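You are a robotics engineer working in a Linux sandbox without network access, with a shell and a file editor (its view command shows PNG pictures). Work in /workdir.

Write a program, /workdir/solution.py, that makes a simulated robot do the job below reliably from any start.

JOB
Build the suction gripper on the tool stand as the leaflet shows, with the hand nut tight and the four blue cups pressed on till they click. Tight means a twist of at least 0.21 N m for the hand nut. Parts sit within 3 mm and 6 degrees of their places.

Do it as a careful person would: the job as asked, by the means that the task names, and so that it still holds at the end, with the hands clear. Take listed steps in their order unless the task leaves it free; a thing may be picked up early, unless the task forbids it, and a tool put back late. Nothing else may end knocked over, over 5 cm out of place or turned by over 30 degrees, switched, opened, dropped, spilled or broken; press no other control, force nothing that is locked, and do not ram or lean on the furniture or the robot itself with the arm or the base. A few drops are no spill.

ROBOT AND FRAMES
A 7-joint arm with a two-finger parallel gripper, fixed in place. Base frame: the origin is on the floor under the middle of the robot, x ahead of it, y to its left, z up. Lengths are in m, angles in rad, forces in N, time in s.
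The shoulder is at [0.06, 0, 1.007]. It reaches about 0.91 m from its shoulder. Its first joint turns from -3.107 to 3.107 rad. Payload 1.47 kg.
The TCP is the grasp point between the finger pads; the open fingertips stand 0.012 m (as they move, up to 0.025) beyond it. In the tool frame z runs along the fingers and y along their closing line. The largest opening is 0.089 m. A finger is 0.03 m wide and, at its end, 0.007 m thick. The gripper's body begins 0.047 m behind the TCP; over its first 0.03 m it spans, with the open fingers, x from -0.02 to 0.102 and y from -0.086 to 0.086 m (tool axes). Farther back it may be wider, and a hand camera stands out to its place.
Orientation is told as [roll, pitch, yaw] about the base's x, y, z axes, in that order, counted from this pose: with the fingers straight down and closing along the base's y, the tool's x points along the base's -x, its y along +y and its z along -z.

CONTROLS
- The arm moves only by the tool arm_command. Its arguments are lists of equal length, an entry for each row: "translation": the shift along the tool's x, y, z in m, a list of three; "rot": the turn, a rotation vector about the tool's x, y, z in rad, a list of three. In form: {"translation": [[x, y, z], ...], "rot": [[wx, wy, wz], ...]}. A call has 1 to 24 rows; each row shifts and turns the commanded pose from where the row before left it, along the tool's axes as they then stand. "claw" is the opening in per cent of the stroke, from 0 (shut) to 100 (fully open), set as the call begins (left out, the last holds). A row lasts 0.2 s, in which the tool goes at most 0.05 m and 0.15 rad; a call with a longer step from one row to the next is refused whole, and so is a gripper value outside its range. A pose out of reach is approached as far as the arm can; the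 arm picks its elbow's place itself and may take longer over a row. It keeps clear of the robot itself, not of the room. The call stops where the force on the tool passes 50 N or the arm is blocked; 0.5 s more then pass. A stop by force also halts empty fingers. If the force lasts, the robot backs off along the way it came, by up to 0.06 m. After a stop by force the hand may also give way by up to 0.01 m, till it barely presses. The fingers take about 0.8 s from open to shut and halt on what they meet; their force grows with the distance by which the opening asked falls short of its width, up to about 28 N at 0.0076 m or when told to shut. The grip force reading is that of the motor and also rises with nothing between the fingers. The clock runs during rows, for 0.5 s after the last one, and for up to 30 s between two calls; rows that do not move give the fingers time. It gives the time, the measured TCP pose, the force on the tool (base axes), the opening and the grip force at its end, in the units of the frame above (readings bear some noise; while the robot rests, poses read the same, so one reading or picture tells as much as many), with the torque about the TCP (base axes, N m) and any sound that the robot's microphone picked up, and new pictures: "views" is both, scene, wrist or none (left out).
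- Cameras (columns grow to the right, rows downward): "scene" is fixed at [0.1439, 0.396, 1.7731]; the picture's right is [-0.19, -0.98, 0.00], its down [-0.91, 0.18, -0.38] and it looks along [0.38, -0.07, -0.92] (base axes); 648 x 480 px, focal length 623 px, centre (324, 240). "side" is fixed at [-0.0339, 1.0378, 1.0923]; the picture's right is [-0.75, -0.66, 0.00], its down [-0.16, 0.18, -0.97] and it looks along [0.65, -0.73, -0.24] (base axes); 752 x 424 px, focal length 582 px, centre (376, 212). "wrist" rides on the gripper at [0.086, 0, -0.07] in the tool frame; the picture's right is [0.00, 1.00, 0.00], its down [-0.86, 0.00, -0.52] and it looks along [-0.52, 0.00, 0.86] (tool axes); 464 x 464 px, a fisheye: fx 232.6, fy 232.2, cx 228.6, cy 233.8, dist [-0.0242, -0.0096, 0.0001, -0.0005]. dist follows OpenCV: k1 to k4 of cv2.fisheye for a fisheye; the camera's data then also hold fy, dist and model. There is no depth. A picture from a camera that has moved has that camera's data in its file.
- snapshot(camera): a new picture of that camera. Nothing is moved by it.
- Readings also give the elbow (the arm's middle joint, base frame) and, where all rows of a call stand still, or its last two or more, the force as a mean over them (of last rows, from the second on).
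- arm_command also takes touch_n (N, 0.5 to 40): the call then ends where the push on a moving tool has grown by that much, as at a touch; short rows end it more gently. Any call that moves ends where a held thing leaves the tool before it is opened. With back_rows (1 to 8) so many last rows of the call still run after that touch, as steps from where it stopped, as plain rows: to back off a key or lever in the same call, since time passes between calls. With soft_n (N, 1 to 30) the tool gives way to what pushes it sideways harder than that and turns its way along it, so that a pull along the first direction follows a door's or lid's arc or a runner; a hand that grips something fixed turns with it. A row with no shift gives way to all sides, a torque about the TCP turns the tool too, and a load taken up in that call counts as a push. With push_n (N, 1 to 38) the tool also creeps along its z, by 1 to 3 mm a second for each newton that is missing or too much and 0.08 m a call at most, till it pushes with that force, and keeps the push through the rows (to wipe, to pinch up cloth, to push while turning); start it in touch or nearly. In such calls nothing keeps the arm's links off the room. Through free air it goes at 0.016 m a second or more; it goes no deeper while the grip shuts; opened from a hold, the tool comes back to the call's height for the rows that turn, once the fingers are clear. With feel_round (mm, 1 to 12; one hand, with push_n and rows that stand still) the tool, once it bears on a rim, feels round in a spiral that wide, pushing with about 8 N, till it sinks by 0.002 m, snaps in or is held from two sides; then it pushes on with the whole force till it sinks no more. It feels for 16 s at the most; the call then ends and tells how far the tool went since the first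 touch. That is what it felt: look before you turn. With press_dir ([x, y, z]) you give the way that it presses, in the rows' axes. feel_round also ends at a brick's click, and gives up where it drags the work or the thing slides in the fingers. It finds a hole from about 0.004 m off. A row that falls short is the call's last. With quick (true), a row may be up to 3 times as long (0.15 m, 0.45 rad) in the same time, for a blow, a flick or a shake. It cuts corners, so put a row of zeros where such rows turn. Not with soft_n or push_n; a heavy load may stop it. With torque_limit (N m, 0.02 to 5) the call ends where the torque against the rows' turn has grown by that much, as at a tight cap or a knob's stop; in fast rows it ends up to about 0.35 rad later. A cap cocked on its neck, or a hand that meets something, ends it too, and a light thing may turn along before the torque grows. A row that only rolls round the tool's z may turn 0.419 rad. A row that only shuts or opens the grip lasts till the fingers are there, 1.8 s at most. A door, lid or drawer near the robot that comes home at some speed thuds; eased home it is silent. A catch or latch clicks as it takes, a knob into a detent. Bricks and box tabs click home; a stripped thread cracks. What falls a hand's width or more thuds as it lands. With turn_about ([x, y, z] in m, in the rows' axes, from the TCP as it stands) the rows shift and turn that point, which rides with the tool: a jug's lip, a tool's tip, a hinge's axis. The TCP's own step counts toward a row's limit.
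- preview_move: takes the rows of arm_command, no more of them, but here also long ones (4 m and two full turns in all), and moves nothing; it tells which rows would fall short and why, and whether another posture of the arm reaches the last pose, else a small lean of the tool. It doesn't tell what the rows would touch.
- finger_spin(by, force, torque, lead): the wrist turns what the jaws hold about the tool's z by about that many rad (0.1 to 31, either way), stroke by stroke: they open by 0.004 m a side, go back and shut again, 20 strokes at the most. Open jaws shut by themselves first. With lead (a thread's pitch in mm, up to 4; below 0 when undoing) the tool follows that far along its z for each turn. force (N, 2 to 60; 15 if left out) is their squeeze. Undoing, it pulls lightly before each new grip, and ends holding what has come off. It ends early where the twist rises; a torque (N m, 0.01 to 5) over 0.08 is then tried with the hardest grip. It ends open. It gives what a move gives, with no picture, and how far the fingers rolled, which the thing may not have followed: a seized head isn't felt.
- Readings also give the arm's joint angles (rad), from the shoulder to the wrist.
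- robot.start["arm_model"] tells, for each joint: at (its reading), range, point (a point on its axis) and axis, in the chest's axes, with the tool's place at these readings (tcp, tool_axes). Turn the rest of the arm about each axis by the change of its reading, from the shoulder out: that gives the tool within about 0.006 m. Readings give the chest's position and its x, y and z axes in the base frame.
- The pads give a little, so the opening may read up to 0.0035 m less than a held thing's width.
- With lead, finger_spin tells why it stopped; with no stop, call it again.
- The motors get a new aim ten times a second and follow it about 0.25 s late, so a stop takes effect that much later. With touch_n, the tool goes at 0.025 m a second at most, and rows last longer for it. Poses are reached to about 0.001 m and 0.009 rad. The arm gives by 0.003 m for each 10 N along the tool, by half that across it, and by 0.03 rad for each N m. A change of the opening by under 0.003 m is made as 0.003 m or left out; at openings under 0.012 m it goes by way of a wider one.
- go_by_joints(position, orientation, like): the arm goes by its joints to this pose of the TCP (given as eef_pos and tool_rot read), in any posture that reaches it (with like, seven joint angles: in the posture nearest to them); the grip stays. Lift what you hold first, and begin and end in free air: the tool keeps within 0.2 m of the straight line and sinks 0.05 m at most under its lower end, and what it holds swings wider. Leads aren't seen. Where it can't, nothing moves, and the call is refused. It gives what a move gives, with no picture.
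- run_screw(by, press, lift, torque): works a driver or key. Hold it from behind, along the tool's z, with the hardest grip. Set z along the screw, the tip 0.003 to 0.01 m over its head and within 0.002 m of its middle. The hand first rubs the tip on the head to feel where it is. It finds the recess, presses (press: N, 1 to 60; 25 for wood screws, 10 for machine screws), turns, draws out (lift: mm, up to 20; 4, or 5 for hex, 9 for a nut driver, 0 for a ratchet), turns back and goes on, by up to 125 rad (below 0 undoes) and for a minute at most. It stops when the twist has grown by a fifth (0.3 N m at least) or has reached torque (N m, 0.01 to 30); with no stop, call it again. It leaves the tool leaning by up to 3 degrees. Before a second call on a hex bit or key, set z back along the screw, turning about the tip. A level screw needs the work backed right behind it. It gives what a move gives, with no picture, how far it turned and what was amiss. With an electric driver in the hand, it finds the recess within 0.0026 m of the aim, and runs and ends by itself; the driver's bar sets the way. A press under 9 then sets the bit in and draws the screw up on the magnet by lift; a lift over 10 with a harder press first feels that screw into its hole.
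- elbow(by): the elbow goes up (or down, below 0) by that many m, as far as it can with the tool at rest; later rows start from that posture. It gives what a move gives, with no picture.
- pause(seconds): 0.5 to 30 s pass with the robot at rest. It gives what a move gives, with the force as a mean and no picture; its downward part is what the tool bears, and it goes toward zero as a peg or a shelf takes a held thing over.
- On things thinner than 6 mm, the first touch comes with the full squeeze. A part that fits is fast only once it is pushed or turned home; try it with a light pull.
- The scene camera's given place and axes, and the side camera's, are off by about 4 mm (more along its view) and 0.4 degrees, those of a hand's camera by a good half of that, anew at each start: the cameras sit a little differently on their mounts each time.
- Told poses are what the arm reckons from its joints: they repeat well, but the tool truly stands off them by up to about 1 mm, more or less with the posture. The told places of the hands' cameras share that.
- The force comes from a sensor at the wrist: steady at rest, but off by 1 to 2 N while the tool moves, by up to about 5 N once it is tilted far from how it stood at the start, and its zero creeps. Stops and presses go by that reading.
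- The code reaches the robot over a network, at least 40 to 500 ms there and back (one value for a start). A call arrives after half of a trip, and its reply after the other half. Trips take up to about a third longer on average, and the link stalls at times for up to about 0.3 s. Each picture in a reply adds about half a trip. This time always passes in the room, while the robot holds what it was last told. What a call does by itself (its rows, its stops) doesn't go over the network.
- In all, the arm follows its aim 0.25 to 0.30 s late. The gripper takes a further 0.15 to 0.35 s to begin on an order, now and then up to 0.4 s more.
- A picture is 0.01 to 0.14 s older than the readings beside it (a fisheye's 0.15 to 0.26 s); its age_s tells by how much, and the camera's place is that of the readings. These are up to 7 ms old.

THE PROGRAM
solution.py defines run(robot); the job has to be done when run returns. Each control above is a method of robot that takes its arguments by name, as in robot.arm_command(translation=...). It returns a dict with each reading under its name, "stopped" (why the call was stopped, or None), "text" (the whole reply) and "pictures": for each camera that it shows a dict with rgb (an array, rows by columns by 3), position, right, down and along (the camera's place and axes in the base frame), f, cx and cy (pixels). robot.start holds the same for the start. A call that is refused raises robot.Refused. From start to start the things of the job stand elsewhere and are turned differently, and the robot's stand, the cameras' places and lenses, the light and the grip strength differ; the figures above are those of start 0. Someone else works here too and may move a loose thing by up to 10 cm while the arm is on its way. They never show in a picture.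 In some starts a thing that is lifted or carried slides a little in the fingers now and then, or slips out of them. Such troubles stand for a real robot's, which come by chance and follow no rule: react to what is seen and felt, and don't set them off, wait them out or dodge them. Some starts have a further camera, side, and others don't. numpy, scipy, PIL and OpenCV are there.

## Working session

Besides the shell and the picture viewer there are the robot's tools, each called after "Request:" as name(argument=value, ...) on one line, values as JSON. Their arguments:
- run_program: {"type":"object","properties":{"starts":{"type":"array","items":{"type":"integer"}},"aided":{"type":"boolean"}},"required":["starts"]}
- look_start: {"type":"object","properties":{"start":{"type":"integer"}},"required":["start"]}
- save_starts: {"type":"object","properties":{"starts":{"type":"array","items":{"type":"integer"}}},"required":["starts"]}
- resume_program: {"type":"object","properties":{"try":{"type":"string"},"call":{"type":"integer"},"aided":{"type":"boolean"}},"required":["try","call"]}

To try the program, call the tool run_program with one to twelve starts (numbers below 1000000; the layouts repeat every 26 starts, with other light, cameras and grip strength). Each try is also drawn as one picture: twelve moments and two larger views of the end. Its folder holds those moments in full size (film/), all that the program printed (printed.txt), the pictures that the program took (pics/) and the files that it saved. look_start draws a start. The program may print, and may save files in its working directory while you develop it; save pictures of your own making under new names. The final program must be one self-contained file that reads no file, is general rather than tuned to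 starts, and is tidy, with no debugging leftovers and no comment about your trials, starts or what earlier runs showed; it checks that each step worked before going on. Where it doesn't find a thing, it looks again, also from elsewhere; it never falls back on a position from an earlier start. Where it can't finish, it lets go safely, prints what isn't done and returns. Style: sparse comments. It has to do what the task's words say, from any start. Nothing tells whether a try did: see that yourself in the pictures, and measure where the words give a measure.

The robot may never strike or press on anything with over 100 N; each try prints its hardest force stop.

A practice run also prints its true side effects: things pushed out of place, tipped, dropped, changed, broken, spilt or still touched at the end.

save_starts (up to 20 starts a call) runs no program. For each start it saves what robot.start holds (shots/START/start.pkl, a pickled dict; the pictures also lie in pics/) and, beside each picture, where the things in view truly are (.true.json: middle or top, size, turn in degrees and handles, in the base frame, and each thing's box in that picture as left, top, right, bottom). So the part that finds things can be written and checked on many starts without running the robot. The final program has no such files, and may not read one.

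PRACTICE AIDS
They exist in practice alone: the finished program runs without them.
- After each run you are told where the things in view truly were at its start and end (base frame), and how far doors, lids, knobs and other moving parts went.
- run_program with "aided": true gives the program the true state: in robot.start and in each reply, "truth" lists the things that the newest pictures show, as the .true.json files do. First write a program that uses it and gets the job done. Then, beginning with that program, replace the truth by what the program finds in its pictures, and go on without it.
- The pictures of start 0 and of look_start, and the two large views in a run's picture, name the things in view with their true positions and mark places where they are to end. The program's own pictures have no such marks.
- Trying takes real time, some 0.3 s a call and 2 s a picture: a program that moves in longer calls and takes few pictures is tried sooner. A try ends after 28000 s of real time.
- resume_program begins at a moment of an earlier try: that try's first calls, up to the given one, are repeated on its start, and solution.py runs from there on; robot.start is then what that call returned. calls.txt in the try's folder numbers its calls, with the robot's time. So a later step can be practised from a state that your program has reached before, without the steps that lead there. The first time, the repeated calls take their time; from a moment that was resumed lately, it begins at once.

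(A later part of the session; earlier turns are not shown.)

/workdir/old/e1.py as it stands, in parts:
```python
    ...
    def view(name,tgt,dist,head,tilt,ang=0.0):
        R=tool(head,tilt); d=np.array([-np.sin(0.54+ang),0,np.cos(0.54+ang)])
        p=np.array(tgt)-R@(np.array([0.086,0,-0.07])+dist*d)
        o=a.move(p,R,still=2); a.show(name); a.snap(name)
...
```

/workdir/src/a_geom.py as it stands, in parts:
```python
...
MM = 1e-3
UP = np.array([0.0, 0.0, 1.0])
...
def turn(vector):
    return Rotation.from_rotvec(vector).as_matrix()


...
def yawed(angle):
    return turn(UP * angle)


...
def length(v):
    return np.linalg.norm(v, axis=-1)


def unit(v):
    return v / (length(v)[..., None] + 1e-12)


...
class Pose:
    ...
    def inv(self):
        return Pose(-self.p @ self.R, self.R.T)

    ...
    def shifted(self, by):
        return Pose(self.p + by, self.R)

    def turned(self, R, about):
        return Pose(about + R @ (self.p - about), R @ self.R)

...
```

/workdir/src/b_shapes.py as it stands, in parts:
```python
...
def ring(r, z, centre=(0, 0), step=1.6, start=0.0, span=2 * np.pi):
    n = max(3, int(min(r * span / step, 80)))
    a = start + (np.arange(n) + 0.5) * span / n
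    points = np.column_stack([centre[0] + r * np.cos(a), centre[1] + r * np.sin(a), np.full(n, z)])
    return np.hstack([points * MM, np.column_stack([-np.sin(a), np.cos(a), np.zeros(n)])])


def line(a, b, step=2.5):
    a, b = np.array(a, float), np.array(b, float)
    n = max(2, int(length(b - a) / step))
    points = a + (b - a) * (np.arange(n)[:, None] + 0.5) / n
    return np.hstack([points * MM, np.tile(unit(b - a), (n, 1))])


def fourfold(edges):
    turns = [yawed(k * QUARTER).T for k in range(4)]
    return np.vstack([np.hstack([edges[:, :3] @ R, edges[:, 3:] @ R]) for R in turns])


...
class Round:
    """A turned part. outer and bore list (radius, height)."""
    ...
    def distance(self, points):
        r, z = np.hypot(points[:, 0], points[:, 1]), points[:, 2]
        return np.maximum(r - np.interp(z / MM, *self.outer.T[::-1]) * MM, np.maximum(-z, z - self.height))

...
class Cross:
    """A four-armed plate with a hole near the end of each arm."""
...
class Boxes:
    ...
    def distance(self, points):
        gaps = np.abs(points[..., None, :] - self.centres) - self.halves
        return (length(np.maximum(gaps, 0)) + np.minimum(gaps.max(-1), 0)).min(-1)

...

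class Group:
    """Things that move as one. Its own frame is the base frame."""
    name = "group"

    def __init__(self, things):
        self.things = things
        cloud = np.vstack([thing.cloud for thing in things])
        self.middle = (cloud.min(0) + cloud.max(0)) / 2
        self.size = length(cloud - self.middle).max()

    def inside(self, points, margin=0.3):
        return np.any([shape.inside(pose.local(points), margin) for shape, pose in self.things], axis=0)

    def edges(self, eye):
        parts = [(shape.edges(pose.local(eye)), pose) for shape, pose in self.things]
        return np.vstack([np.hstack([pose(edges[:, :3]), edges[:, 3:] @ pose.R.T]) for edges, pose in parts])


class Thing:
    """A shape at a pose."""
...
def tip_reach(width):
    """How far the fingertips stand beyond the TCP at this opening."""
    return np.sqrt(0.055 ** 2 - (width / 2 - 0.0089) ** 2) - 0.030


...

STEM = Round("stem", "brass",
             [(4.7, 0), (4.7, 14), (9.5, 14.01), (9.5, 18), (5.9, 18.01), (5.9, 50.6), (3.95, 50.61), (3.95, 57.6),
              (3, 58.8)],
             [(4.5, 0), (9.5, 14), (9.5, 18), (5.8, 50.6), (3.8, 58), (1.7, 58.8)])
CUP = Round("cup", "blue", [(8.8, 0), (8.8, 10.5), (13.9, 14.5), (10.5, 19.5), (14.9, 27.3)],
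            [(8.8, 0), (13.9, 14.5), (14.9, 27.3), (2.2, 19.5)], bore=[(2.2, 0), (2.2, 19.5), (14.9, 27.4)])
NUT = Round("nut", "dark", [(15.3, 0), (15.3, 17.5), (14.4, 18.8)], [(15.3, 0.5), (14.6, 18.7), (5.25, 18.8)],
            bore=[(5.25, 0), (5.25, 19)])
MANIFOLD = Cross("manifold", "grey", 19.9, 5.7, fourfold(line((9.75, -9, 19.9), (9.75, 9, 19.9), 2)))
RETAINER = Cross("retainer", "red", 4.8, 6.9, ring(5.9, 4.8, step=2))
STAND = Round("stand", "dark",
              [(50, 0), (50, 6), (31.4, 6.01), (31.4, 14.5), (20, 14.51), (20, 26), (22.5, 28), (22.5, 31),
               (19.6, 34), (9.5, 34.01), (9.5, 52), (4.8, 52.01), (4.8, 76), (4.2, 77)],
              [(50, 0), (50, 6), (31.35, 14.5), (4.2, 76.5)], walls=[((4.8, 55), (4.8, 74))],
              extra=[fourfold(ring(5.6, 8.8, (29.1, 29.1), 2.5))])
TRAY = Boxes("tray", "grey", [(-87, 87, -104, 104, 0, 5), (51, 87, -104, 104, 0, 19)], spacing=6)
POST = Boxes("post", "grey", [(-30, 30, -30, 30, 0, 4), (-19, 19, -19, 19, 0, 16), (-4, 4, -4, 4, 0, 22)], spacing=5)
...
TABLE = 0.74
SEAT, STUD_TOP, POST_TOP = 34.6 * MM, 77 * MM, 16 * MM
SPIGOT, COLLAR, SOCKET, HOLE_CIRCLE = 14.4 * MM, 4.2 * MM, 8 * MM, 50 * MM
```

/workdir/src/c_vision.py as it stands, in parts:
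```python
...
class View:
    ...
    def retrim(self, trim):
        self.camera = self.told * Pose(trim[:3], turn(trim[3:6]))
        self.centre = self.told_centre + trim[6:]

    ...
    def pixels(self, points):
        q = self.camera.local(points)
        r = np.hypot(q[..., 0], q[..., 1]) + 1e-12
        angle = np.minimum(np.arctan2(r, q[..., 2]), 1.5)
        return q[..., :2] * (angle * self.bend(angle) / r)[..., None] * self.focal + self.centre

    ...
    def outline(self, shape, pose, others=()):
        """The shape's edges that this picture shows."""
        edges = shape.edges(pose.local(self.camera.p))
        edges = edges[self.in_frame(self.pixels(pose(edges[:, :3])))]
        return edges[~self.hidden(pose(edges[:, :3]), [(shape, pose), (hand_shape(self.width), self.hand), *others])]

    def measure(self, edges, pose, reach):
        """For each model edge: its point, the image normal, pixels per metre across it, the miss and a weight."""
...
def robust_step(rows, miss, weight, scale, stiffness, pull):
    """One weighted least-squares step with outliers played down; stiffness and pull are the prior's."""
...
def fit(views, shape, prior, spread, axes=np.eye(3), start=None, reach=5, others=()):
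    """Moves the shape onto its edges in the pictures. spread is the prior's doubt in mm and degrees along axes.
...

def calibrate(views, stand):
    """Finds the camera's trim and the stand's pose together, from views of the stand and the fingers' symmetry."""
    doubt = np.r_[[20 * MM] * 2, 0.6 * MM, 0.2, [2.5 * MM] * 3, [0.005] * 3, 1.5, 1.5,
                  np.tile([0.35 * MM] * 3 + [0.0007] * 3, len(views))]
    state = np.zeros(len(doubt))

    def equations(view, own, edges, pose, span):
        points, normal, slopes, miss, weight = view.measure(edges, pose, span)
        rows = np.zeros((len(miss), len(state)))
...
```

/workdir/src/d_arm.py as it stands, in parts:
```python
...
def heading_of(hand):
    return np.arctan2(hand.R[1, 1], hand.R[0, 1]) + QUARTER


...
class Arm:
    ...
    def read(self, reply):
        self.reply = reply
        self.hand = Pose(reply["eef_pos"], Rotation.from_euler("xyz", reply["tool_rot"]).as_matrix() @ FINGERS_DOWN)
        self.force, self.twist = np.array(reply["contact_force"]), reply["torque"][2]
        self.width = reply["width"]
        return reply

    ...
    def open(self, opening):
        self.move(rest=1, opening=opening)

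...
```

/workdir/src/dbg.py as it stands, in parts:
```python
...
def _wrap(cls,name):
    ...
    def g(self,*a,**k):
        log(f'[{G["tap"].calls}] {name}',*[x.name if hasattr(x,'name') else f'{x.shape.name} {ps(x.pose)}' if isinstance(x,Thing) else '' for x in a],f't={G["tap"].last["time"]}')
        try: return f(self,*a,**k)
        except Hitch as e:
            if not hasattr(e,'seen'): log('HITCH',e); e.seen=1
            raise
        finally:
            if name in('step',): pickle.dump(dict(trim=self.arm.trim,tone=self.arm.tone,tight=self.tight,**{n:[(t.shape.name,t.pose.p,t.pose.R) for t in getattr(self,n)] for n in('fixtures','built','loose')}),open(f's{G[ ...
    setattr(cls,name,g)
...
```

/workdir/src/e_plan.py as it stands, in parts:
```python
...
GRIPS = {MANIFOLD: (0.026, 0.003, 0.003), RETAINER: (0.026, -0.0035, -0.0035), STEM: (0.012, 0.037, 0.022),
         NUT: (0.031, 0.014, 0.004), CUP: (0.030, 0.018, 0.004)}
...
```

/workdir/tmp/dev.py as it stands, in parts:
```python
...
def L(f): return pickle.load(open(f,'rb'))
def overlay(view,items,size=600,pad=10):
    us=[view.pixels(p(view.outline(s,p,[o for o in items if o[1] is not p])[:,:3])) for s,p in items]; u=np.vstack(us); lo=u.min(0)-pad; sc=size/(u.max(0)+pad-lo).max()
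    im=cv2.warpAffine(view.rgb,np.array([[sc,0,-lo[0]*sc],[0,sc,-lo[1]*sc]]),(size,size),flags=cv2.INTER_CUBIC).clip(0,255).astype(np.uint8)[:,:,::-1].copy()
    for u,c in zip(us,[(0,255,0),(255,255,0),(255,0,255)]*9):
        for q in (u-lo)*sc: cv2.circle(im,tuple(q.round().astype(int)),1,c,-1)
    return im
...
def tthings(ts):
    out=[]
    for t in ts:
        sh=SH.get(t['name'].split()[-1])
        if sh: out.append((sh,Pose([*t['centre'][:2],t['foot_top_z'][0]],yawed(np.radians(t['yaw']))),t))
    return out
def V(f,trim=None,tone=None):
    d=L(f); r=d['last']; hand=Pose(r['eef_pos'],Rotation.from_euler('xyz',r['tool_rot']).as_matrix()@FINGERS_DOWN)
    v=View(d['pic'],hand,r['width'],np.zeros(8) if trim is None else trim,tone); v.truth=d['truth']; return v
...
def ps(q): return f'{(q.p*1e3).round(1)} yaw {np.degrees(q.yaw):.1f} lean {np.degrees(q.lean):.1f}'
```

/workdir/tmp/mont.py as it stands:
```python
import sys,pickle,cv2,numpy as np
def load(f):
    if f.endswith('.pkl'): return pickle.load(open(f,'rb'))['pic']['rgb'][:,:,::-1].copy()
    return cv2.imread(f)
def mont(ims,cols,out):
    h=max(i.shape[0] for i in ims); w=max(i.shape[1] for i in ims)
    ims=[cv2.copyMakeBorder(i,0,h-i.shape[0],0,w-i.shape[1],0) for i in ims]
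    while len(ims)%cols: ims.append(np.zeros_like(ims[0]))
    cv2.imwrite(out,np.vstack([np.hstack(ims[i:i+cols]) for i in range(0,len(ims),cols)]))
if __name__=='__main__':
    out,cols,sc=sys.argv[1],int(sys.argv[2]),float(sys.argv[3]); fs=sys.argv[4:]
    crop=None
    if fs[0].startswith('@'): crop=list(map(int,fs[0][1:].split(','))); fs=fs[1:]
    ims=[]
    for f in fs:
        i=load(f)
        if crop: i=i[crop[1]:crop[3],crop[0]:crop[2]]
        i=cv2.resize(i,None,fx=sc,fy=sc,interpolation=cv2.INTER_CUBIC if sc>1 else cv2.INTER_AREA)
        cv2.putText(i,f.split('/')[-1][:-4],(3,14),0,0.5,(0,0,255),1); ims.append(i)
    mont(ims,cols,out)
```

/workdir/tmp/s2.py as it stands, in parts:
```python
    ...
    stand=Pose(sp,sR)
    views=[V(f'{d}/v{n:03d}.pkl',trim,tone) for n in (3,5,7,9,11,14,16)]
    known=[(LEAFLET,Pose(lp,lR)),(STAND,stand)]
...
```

```bash
cd /workdir; grep -n "left the tool" -B7 -A3 runs/015_start0/log.txt | cut -c1-260 | tail -32; grep "in_hand" runs/015_start0/log.txt | cut -c1-150 | tail -9;  cd runs/015_start0; python ../../tmp/mont.py ../../tmp/a.png 4 2.2 @140,170,320,370 v034.pkl v038.pkl v115.pkl v120.pkl v148.pkl v225.pkl v062.pkl v066.pkl
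```

```text
185-  .145 arm n2  p[538.7 351.   89.8] F[-0.1, 0.0, -0.3] T0.0 w23.6  
186-  fit@146 sight stem [537.2 350.5  38.4] y11.9 a[ 0.7 -0.7] d[-0.8 -1.3 -0. ] s0.74 | err [-1.4 -0.9 -1.2] tilt 0
187-  .147 arm n1 claw=0 p[538.8 350.9  90. ] F[0.1, -0.1, -0.1] T0.0 w12.1  
188-  fit@148 in_hand stem [536.1 349.8  36.3] y11.8 a[-0.6 -2.4] d[-1.8 -1.5 -2.3] s0.64 | err [-3.2 -2.4 -4.3] tilt 0
189-  .149 arm n4  p[538.4 351.2 104.8] F[0.0, 0.2, -0.8] T0.0 w12.1  
190-  .150 arm n2  p[538.5 351.  124.7] F[-0.2, 0.2, -0.8] T-0.01 w12.1  
191-[150] set_down  t=240.7
192:  +151 arm n24  p[ 432.2 -289.   138.1] F[-0.2, 0.5, -0.4] T-0.01 w0.0 {'heard': 'thud'} STOP stopped in row 24: the held thing left the tool; the commanded pose is now the measured one
193-  +152 pau n0 seconds=0.6 p[ 432.2 -288.9  138.1] F[-0.1, 0.5, -0.3] T-0.01 w0.0 {'heard': 'thud'} 
194-HITCH the part left the fingers
195-[152] recover t=247.7
--
354-  .283 arm n2  p[350.  362.1  51.7] F[-0.3, 0.7, 0.1] T0.0 w23.6  
355-  fit@284 sight stem [349.6 362.3  -0. ] y0.2 a[ 0. -0.] d[-0.2 -0.3 -0. ] s0.84 | err [-1.4 -0.7  0.4] tilt 0
356-  .285 arm n1 claw=0 p[350.1 362.2  51.9] F[-0.4, 0.8, 0.3] T0.0 w11.5  
357-  fit@286 in_hand stem [349.1 360.9  -2.4] y0.2 a[-0.8 -1.2] d[-1.5 -1.7 -2.6] s0.81 | err [-2.4 -2.7 -2. ] tilt 0
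358-  .287 arm n4  p[350.4 362.1  66.9] F[-0.4, 0.8, -0.7] T-0.01 w11.5  
359-  .288 arm n2  p[349.9 361.9  86.5] F[-0.5, 0.4, -1.0] T-0.01 w11.5  
360-[288] mount  t=452.5
361:  +289 arm n16  p[480.3 328.1 136.9] F[-0.6, 0.4, -0.2] T-0.02 w0.0  STOP stopped in row 8: the held thing left the tool; the commanded pose is now the measured one
362-  .290 pau n0 seconds=0.6 p[480.2 328.1 136.9] F[-0.2, 0.5, 0.0] T-0.02 w0.0  
363-HITCH the part left the fingers
364-[290] recover t=456.0
  fit@251 in_hand stem [738.4 255.1  -0.6] y-10.2 a[4.7 1.9] d[-1.2 -0.7 -0.9] s0.50 | err [-2.2 -0.9 -1.4] tilt 0
  fit@257 in_hand stem [539.9 350.6  62.5] y5.3 a[-1.8 -1.5] d[-1.  -1.1 -2.2] s0.45 | err [-2.  -1.2 -2.1] tilt 0
  fit@286 in_hand stem [349.1 360.9  -2.4] y0.2 a[-0.8 -1.2] d[-1.5 -1.7 -2.6] s0.81 | err [-2.4 -2.7 -2. ] tilt 0
  fit@362 in_hand stem [437.5 333.8  11.4] y87.2 a[ 44.3 -35.4] d[-0.2 -0.2 -0.6] s0.71 | err [-0.7 -0.3 -0.9] tilt 96
  fit@367 in_hand stem [370.  391.   41.9] y-6.4 a[-35.6 -44.3] d[-0.5 -1.  -0.7] s0.74 | err [-2.2 -1.8 -0.9] tilt 96
  fit@442 in_hand stem [353.4 404.9   9.3] y67.6 a[-25.7 -50.5] d[-0.3  0.3  0. ] s0.83 | err [ 1.2 -0.  -3.1] tilt 96
  fit@447 in_hand stem [351.7 368.3  28.5] y-129.0 a[-1.  -1.7] d[-1.1 -1.2 -1. ] s0.85 | err [-3.9 -3.6 -0.2] tilt 1
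  fit@521 in_hand stem [352.8 369.8  -2.8] y-129.7 a[-1.4 -0.8] d[-1.6 -1.6 -2.9] s0.90 | err [-2.9 -2.6 -3.4] tilt 1
  fit@526 in_hand stem [637.5 348.4  62. ] y-150.2 a[-1.1 -0.2] d[-1.7 -1.3 -2.6] s0.84 | err [-3.1 -1.7 -2.6] tilt 1
```

View /workdir/tmp/a.png

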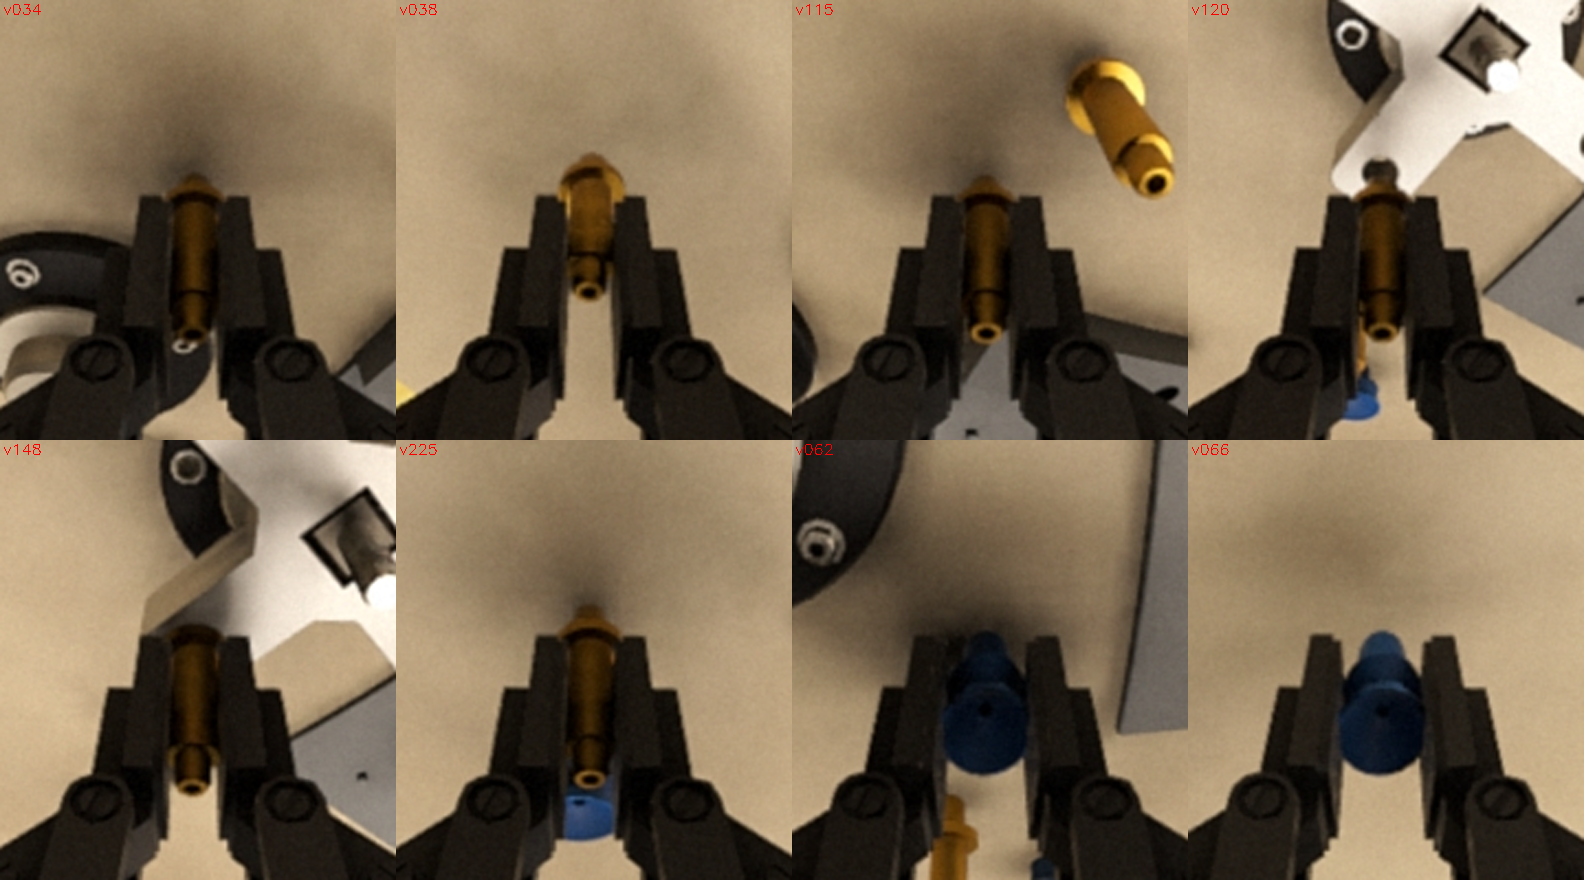

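```bash
cd /workdir/tmp; cat > ba2.py <<'EOF'
from dev import *
import re
def run(d,frames,free_f=True):
    st=L(sorted(glob.glob(d+'/s0*.pkl'))[0]); NS={s.name:s for s in (STEM,CUP,NUT,MANIFOLD,RETAINER,STAND)}
    things=[]; obs=[]; views=[]
    stand=[Thing(STAND,Pose(p,R)) for n,p,R in st['fixtures'] if n=='stand'][0]; stand.pose.p[2]=TABLE; things.append(stand); stand.key='stand'; stand.t=None
    for n in frames:
        v=V(f'{d}/v{n:03d}.pkl',st['trim'],st['tone']); here=[stand]
        for sh,p,t in tthings(v.truth):
            if t['tilt']>0 or p.p[2]>.757 or (length(p.p-v.hand.p)<.07 and v.width<GRIPS[sh][0]+.004): continue
            key=(sh.name,tuple(t['centre']))
            m=[x for x in things if x.key==key]
            if not m: x=Thing(sh,p); x.key=key; x.t=p.p.copy(); things.append(x); m=[x]
            here.append(m[0])
        v.here=here; v.f0=v.focal.copy(); views.append(v)
    nt=len(things); N=10+3*nt+6*len(views)
    doubt=np.r_[[4e-3]*3,[.008]*3,2,2,.01 if free_f else 1e-6,2e-3,np.tile([3e-3,3e-3,.03],nt),np.tile([.35e-3]*3+[.0007]*3,len(views))]
    x=np.zeros(N); x[:8]=st['trim']
    for span in (4,3,2,1.5,1.3,1.3):
        R_,M,W,info=[],[],[],[]
        for i,v in enumerate(views):
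            own=slice(10+3*nt+6*i,16+3*nt+6*i); v.retrim(x[:8]+np.r_[x[own],0,0]); v.focal=v.f0*(1+x[8])
            P={id(t):Pose(t.pose.p+[*x[10+3*things.index(t):12+3*things.index(t)],x[9]],yawed(x[12+3*things.index(t)])@t.pose.R) for t in v.here}
            for t in v.here:
                j=things.index(t); pose=P[id(t)]
                if length(pose.p-v.camera.p)>.33: continue
                e=v.outline(t.shape,pose,[(o.shape,P[id(o)]) for o in v.here if o is not t])
                if len(e)<12: continue
                pts,nrm,sl,miss,w=v.measure(e,pose,span)
                r=np.zeros((len(miss),N)); r[:,:6]=r[:,own]=-np.hstack([sl@v.camera.R,np.cross(pts-v.camera.p,sl)@v.camera.R]); r[:,6:8]=nrm
                r[:,8]=((v.pixels(pts)-v.centre)*nrm).sum(1); r[:,9]=sl[:,2]; r[:,10+3*j:12+3*j]=sl[:,:2]; r[:,12+3*j]=np.cross(pts-pose.p,sl)[:,2]
                R_.append(r);M.append(miss);W.append(w); info.append((t.shape,e,sl@pose.R,miss,w,length(pose.p-v.camera.p)))
        x+=robust_step(np.vstack(R_),np.concatenate(M),np.concatenate(W),.45*span,np.diag(doubt**-2),-x)
    print('calib',st['trim']*1e3*[1,1,1,1,1,1,1e-3,1e-3]); print('ba   ',x[:8]*1e3*[1,1,1,1,1,1,1e-3,1e-3],'f%',round(x[8]*100,2),'table',round(x[9]*1e3,2))
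    print('xy-truth',np.mean([x[10+3*j:12+3*j] for j,t in enumerate(things) if t.t is not None],0)*1e3)
    return info
def report(info):
    for sh in (STEM,CUP,NUT,STAND,MANIFOLD,RETAINER):
        I=[i for i in info if i[0] is sh]
        if not I: continue
        e,sl,m,w=[np.concatenate([i[k] for i in I]) for k in (1,2,3,4)]
        r=np.hypot(e[:,0],e[:,1])*1e3; z=e[:,2]*1e3; wall=np.abs(e[:,5])>.3
        if isinstance(sh,Cross):
            out=np.cross(e[:,3:],UP); out*=np.sign(sh.distance(e[:,:3]*[1,1,0]+UP*.002+out*.001)-sh.distance(e[:,:3]*[1,1,0]+UP*.002-out*.001))[:,None]
            hole=np.hypot(np.abs(e[:,:2]).max(1)-.05,np.abs(e[:,:2]).min(1))<.0075
            key=np.column_stack([np.where(r<15,0,np.where(hole,1,2)),z.round(1)])
        else:
            out=unit(e[:,:3]*[1,1,0]); key=np.column_stack([r.round(1),np.where(wall,-1,z.round(1))]); 
            if sh is STAND: key[np.abs(z-8.8)<.01]=0
        print(sh.name,end=': ')
        for k in np.unique(key,axis=0):
            s=(key==k).all(1)&(w>.1)&(np.abs(m)<1.5)
            if s.sum()<40: continue
            A=np.column_stack([(sl*out).sum(1),sl[:,2]])[s]*1e-3; sol=np.linalg.solve(A.T@(A*w[s,None])+np.eye(2)*2,A.T@(w[s]*m[s]))
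            print(f'({k[0]:g},{k[1]:g}) n{s.sum()} dr{sol[0]:+.2f} dz{sol[1]:+.2f};',end=' ')
        print()
if __name__=='__main__':
    d='/workdir/runs/015_start0'
    fr=[17,19,21,23,25,27,32,49,51,53,60,74,76,78,83,104,106,108,113,214,216,218,223]
    fr=[f for f in fr if glob.glob(f'{d}/v{f:03d}.pkl')]
    run(d,fr,False); report(run(d,fr))
EOF
python ba2.py
```

```text
calib [-0.272 -0.606  0.984 -0.704  1.24  -3.732 -0.948 -0.336]
ba    [-0.636 -0.709 -0.156 -1.677  7.166 -6.109  0.54  -0.225] f% -0.0 table 0.04
xy-truth [-0.762  0.147]
calib [-0.272 -0.606  0.984 -0.704  1.24  -3.732 -0.948 -0.336]
ba    [-0.649 -0.719  0.019 -1.654  7.174 -6.091  0.531 -0.26 ] f% -0.07 table 0.06
xy-truth [-0.78   0.144]
stem: (1.7,58.8) n219 dr-0.10 dz-0.17; (3.8,58) n408 dr-0.42 dz-0.25; (4,-1) n285 dr-0.01 dz-0.00; (4.5,0) n261 dr-0.06 dz+0.36; (4.7,-1) n109 dr+0.08 dz-0.00; (5.8,50.6) n640 dr-0.16 dz-0.34; (5.9,-1) n1606 dr-0.13 dz-0.00; (9.5,-1) n172 dr-0.15 dz+0.00; (9.5,14) n842 dr-0.17 dz-0.00; (9.5,18) n1184 dr+0.02 dz-0.24; 
cup: (2.2,19.5) n142 dr-0.35 dz+0.07; (8.8,-1) n49 dr-0.16 dz+0.00; (8.8,0) n277 dr-0.27 dz+0.04; (13.9,14.5) n555 dr-0.13 dz-0.10; (14.9,27.3) n1035 dr-0.12 dz-0.29; 
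nut: (5.2,18.8) n303 dr-0.43 dz+0.24; (14.6,18.7) n771 dr-0.09 dz-0.35; (15.3,-1) n290 dr-0.19 dz-0.00; (15.3,0.5) n354 dr-0.52 dz-1.02; 
stand: (0,0) n737 dr+0.02 dz+0.74; (4.2,76.5) n183 dr+0.03 dz+0.47; (4.8,-1) n238 dr+0.17 dz+0.00; (31.4,14.5) n797 dr+0.41 dz+1.15; (50,0) n515 dr-0.23 dz+1.01; (50,6) n951 dr+0.16 dz+0.23; 
manifold: (0,19.9) n180 dr+0.00 dz-0.10; (1,19.9) n353 dr+0.00 dz+0.13; (2,0) n235 dr-0.27 dz-0.04; (2,19.9) n816 dr-0.15 dz-0.19; 
retainer: (0,4.8) n140 dr+0.00 dz+0.49; (1,4.8) n636 dr+0.00 dz+0.00; (2,0) n673 dr-0.26 dz+0.19; (2,4.8) n1290 dr+0.13 dz-0.38; 
```

```bash
cd /workdir; python - <<'EOF'
def sub(f,*pairs):
    s=open(f).read()
    for a,b in pairs:
        assert a in s,(f,a)
        s=s.replace(a,b)
    open(f,'w').write(s)
import inspect
open('tmp/sub.py','w').write('''def sub(f,*pairs):
    f='/workdir/src/'+f; s=open(f).read()
    for a,b in pairs:
        assert a in s,(f,a)
        s=s.replace(a,b)
    open(f,'w').write(s)
def cut(f,a,b,new):
    f='/workdir/src/'+f; s=open(f).read(); i=s.index(a); j=s.index(b,i) if b else len(s)
    open(f,'w').write(s[:i]+new+s[j:])
''')
import sys; sys.path.insert(0,'tmp')
from sub import sub,cut
cut('b_shapes.py','STEM = Round(','TRAY = Boxes','''STEM = Round("stem", "brass",
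             [(4.75, 0), (4.75, 14), (9.35, 14.01), (9.35, 17.8), (5.78, 17.81), (5.78, 50.3), (3.95, 50.31),
              (3.95, 57.2), (3, 58.6)],
             [(4.45, 0.3), (9.35, 14), (9.5, 17.8), (5.65, 50.3), (3.5, 57.8), (1.6, 58.6)])
CUP = Round("cup", "blue", [(8.65, 0), (8.65, 10.5), (13.8, 14.4), (10.5, 19.5), (14.8, 27)],
            [(8.55, 0), (13.8, 14.4), (14.8, 27), (1.9, 19.5)], bore=[(1.9, 0), (1.9, 19.5), (14.8, 27.1)])
NUT = Round("nut", "dark", [(15.1, 0), (15.1, 17.5), (14.4, 18.6)], [(15, 0), (14.5, 18.4), (4.9, 18.6)],
            bore=[(4.9, 0), (4.9, 19)])
MANIFOLD = Cross("manifold", "grey", 19.8, 5.7, fourfold(line((9.75, -9, 19.8), (9.75, 9, 19.8), 2)))
RETAINER = Cross("retainer", "red", 4.6, 6.9, ring(5.9, 4.6, step=2))
STAND = Round("stand", "dark",
              [(50, 0), (50, 6.2), (31.7, 6.21), (31.7, 15.5), (20, 15.51), (20, 26.5), (22.5, 28.5), (22.5, 31.5),
               (19.6, 34.5), (9.5, 34.51), (9.5, 52.5), (4.95, 52.51), (4.95, 76.5), (4.2, 77.3)],
              [(49.8, 1), (50.15, 6.2), (31.75, 15.5), (4.2, 77)], walls=[((4.95, 55), (4.95, 74))],
              extra=[fourfold(ring(5.6, 9.5, (29.1, 29.1), 2.5))])
''')
sub('b_shapes.py',('SEAT, STUD_TOP, POST_TOP = 34.6 * MM, 77 * MM, 16 * MM','SEAT, POST_TOP = 35 * MM, 16 * MM'),
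 ('= 14.4 * MM, 4.2 * MM,','= 14.6 * MM, 4.0 * MM,'),
 ('class Group:','''class Squeezed:
    """A soft part, narrowed along its y by the jaws."""

    def __init__(self, shape, ratio):
        self.shape, self.scale = shape, np.array([1, ratio, 1])
        self.name, self.middle, self.size = shape.name, shape.middle, shape.size

    def inside(self, points, margin=0.3):
        return self.shape.inside(points / self.scale, margin)

    def edges(self, eye):
        edges = self.shape.edges(eye / self.scale)
        return np.hstack([edges[:, :3] * self.scale, unit(edges[:, 3:] * self.scale)])


class Group:'''))
sub('c_vision.py',('''def calibrate(''','''def fit_held(view, shape, held, others):
    """The pose in the hand of a part that may have slid down, or swung round the pads, from held. None if unseen."""
    hand, pose = view.hand, view.hand * held
    across, pads = hand.R[:, 1], hand([0, 0, tip_reach(view.width) - 0.007])
    hangs = not isinstance(shape, Cross) and pose.lean < 0.2
    if shape is CUP:
        shape = Squeezed(CUP, min((view.width - 0.001) / (2 * CUP.radius), 1))

    def support(guess):
        *_, miss, weight = view.measure(edges, guess, 1.5)
        return (np.sqrt(weight) * np.exp(-(miss / 0.8) ** 2)).sum()

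    for _ in range(2):
        edges = view.outline(shape, pose)
        if len(edges) < 12:
            return None
        if not hangs:
            pose = max((pose.turned(turn(across * a), pads) for a in np.radians(np.arange(-40, 41, 2))), key=support)
        pose = max((pose.shifted(-UP * slide * MM) for slide in range(-6, 25 if hangs else 9)), key=support)
    spread = [0.15, 0.3, 2, 0.2, 0.3, 0.01] if hangs else [1, 0.3, 1.5, 0.5, 3, 0.5]
    pose, share = fit([view], shape, pose, spread, yawed(np.arctan2(across[0], -across[1])), reach=2.5, others=others)
    return hand.inv() * pose if share > 0.3 else None


def calibrate('''))
EOF
cd tmp; cat > h1.py <<'EOF'
from dev import *
d='/workdir/runs/015_start0'
st=L(d+'/s021.pkl'); tone=st['tone']
stand=[Pose(p,R) for n,p,R in st['fixtures'] if n=='stand'][0]; stand.p[2]=TABLE
for fr in ((17,19,21),(3,5,7,13,15,17,19,21)):
    trim,p=calibrate([V(f'{d}/v{n:03d}.pkl',None,tone) for n in fr],stand); print(trim*1e3*[1,1,1,1,1,1,1e-3,1e-3],ps(p))
ims=[]
for sh,a,b in ((STEM,34,38),(CUP,62,66),(MANIFOLD,85,90),(MANIFOLD,85,94),(STEM,115,120),(STEM,225,231),(STEM,251,257),(STEM,521,526)):
    try: va,vb=[V(f'{d}/v{n:03d}.pkl',trim,tone) for n in (a,b)]
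    except FileNotFoundError: print('no',a,b); continue
    def tr(v): return min((t for s,p,t in tthings(v.truth) if s is sh),key=lambda t:length(t['centre']-v.hand.p))
    t=tr(va); R=yawed(heading_of(va.hand))
    held=va.hand.inv()*Pose(np.array(t['centre'])+[-.0008,0,0]-sh.middle,R); held.p[1]=0
    for v in (va,vb):
        t0=time.time(); h=fit_held(v,sh,held,[]); t=tr(v)
        if h is None: print(sh.name,'None'); continue
        p=v.hand*h; print(sh.name,'d',(h.p-held.p)*1e3,'lean',round(np.degrees(p.lean),1),t['tilt'],'err',(p(sh.middle)-t['centre'])*1e3,round(time.time()-t0,2))
        if sh is CUP: ims.append(overlay(v,[(Squeezed(CUP,(v.width-.001)/.0296),p)],400))
mont(ims,4,'a.png')
EOF
python h1.py
```

```text
[-0.234 -0.554  0.072 -0.647  0.755 -4.063 -0.958 -0.412] [589.4 350.1 740. ] yaw -0.0 lean 0.0
[-0.518 -1.071  0.191 -3.803  1.318 -5.201 -0.926 -0.267] [589.5 350.1 740.2] yaw -0.0 lean 0.0
stem d [-0.006  0.021 -0.002] lean 0.0 1 err [-0.922  0.191  0.002] 0.07
stem d [-1.13   0.217 12.995] lean 0.3 1 err [-1.352 -0.233  0.352] 0.07
cup d [ 0.039 -0.135 -0.41 ] lean 0.0 0 err [-0.754  0.026  0.41 ] 0.08
cup d [ 0.063  0.371 -0.533] lean 0.3 0 err [0.012 0.13  0.135] 0.08
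manifold d [0.101 0.099 1.837] lean 0.4 0 err [-0.032 -0.809 -1.783] 0.23
manifold d [-2.689  0.365  2.863] lean 8.7 4 err [-1.318 -0.532 -0.836] 0.23
manifold d [0.101 0.099 1.837] lean 0.4 0 err [-0.032 -0.809 -1.783] 0.23
manifold d [-2.398  0.231  2.974] lean 5.7 1 err [-1.991 -0.051 -0.709] 0.23
stem d [ 0.044  0.177 -0.616] lean 0.0 0 err [-0.801 -0.045  0.617] 0.07
stem d [ 0.054 -0.077 -0.806] lean 0.2 0 err [-0.375 -0.092  0.407] 0.07
no 225 231
stem d [-0.076  0.078  0.082] lean 0.1 0 err [-0.704 -0.305 -0.095] 0.07
stem d [-0.27  -0.059  1.496] lean 0.4 0 err [-0.825  0.078 -0.922] 0.07
stem d [-0.01  -0.224 -0.787] lean 0.0 1 err [-0.827  0.015  0.787] 0.07
stem d [-0.017  0.059 -1.036] lean 0.3 1 err [-0.398  0.04   1.536] 0.07
```

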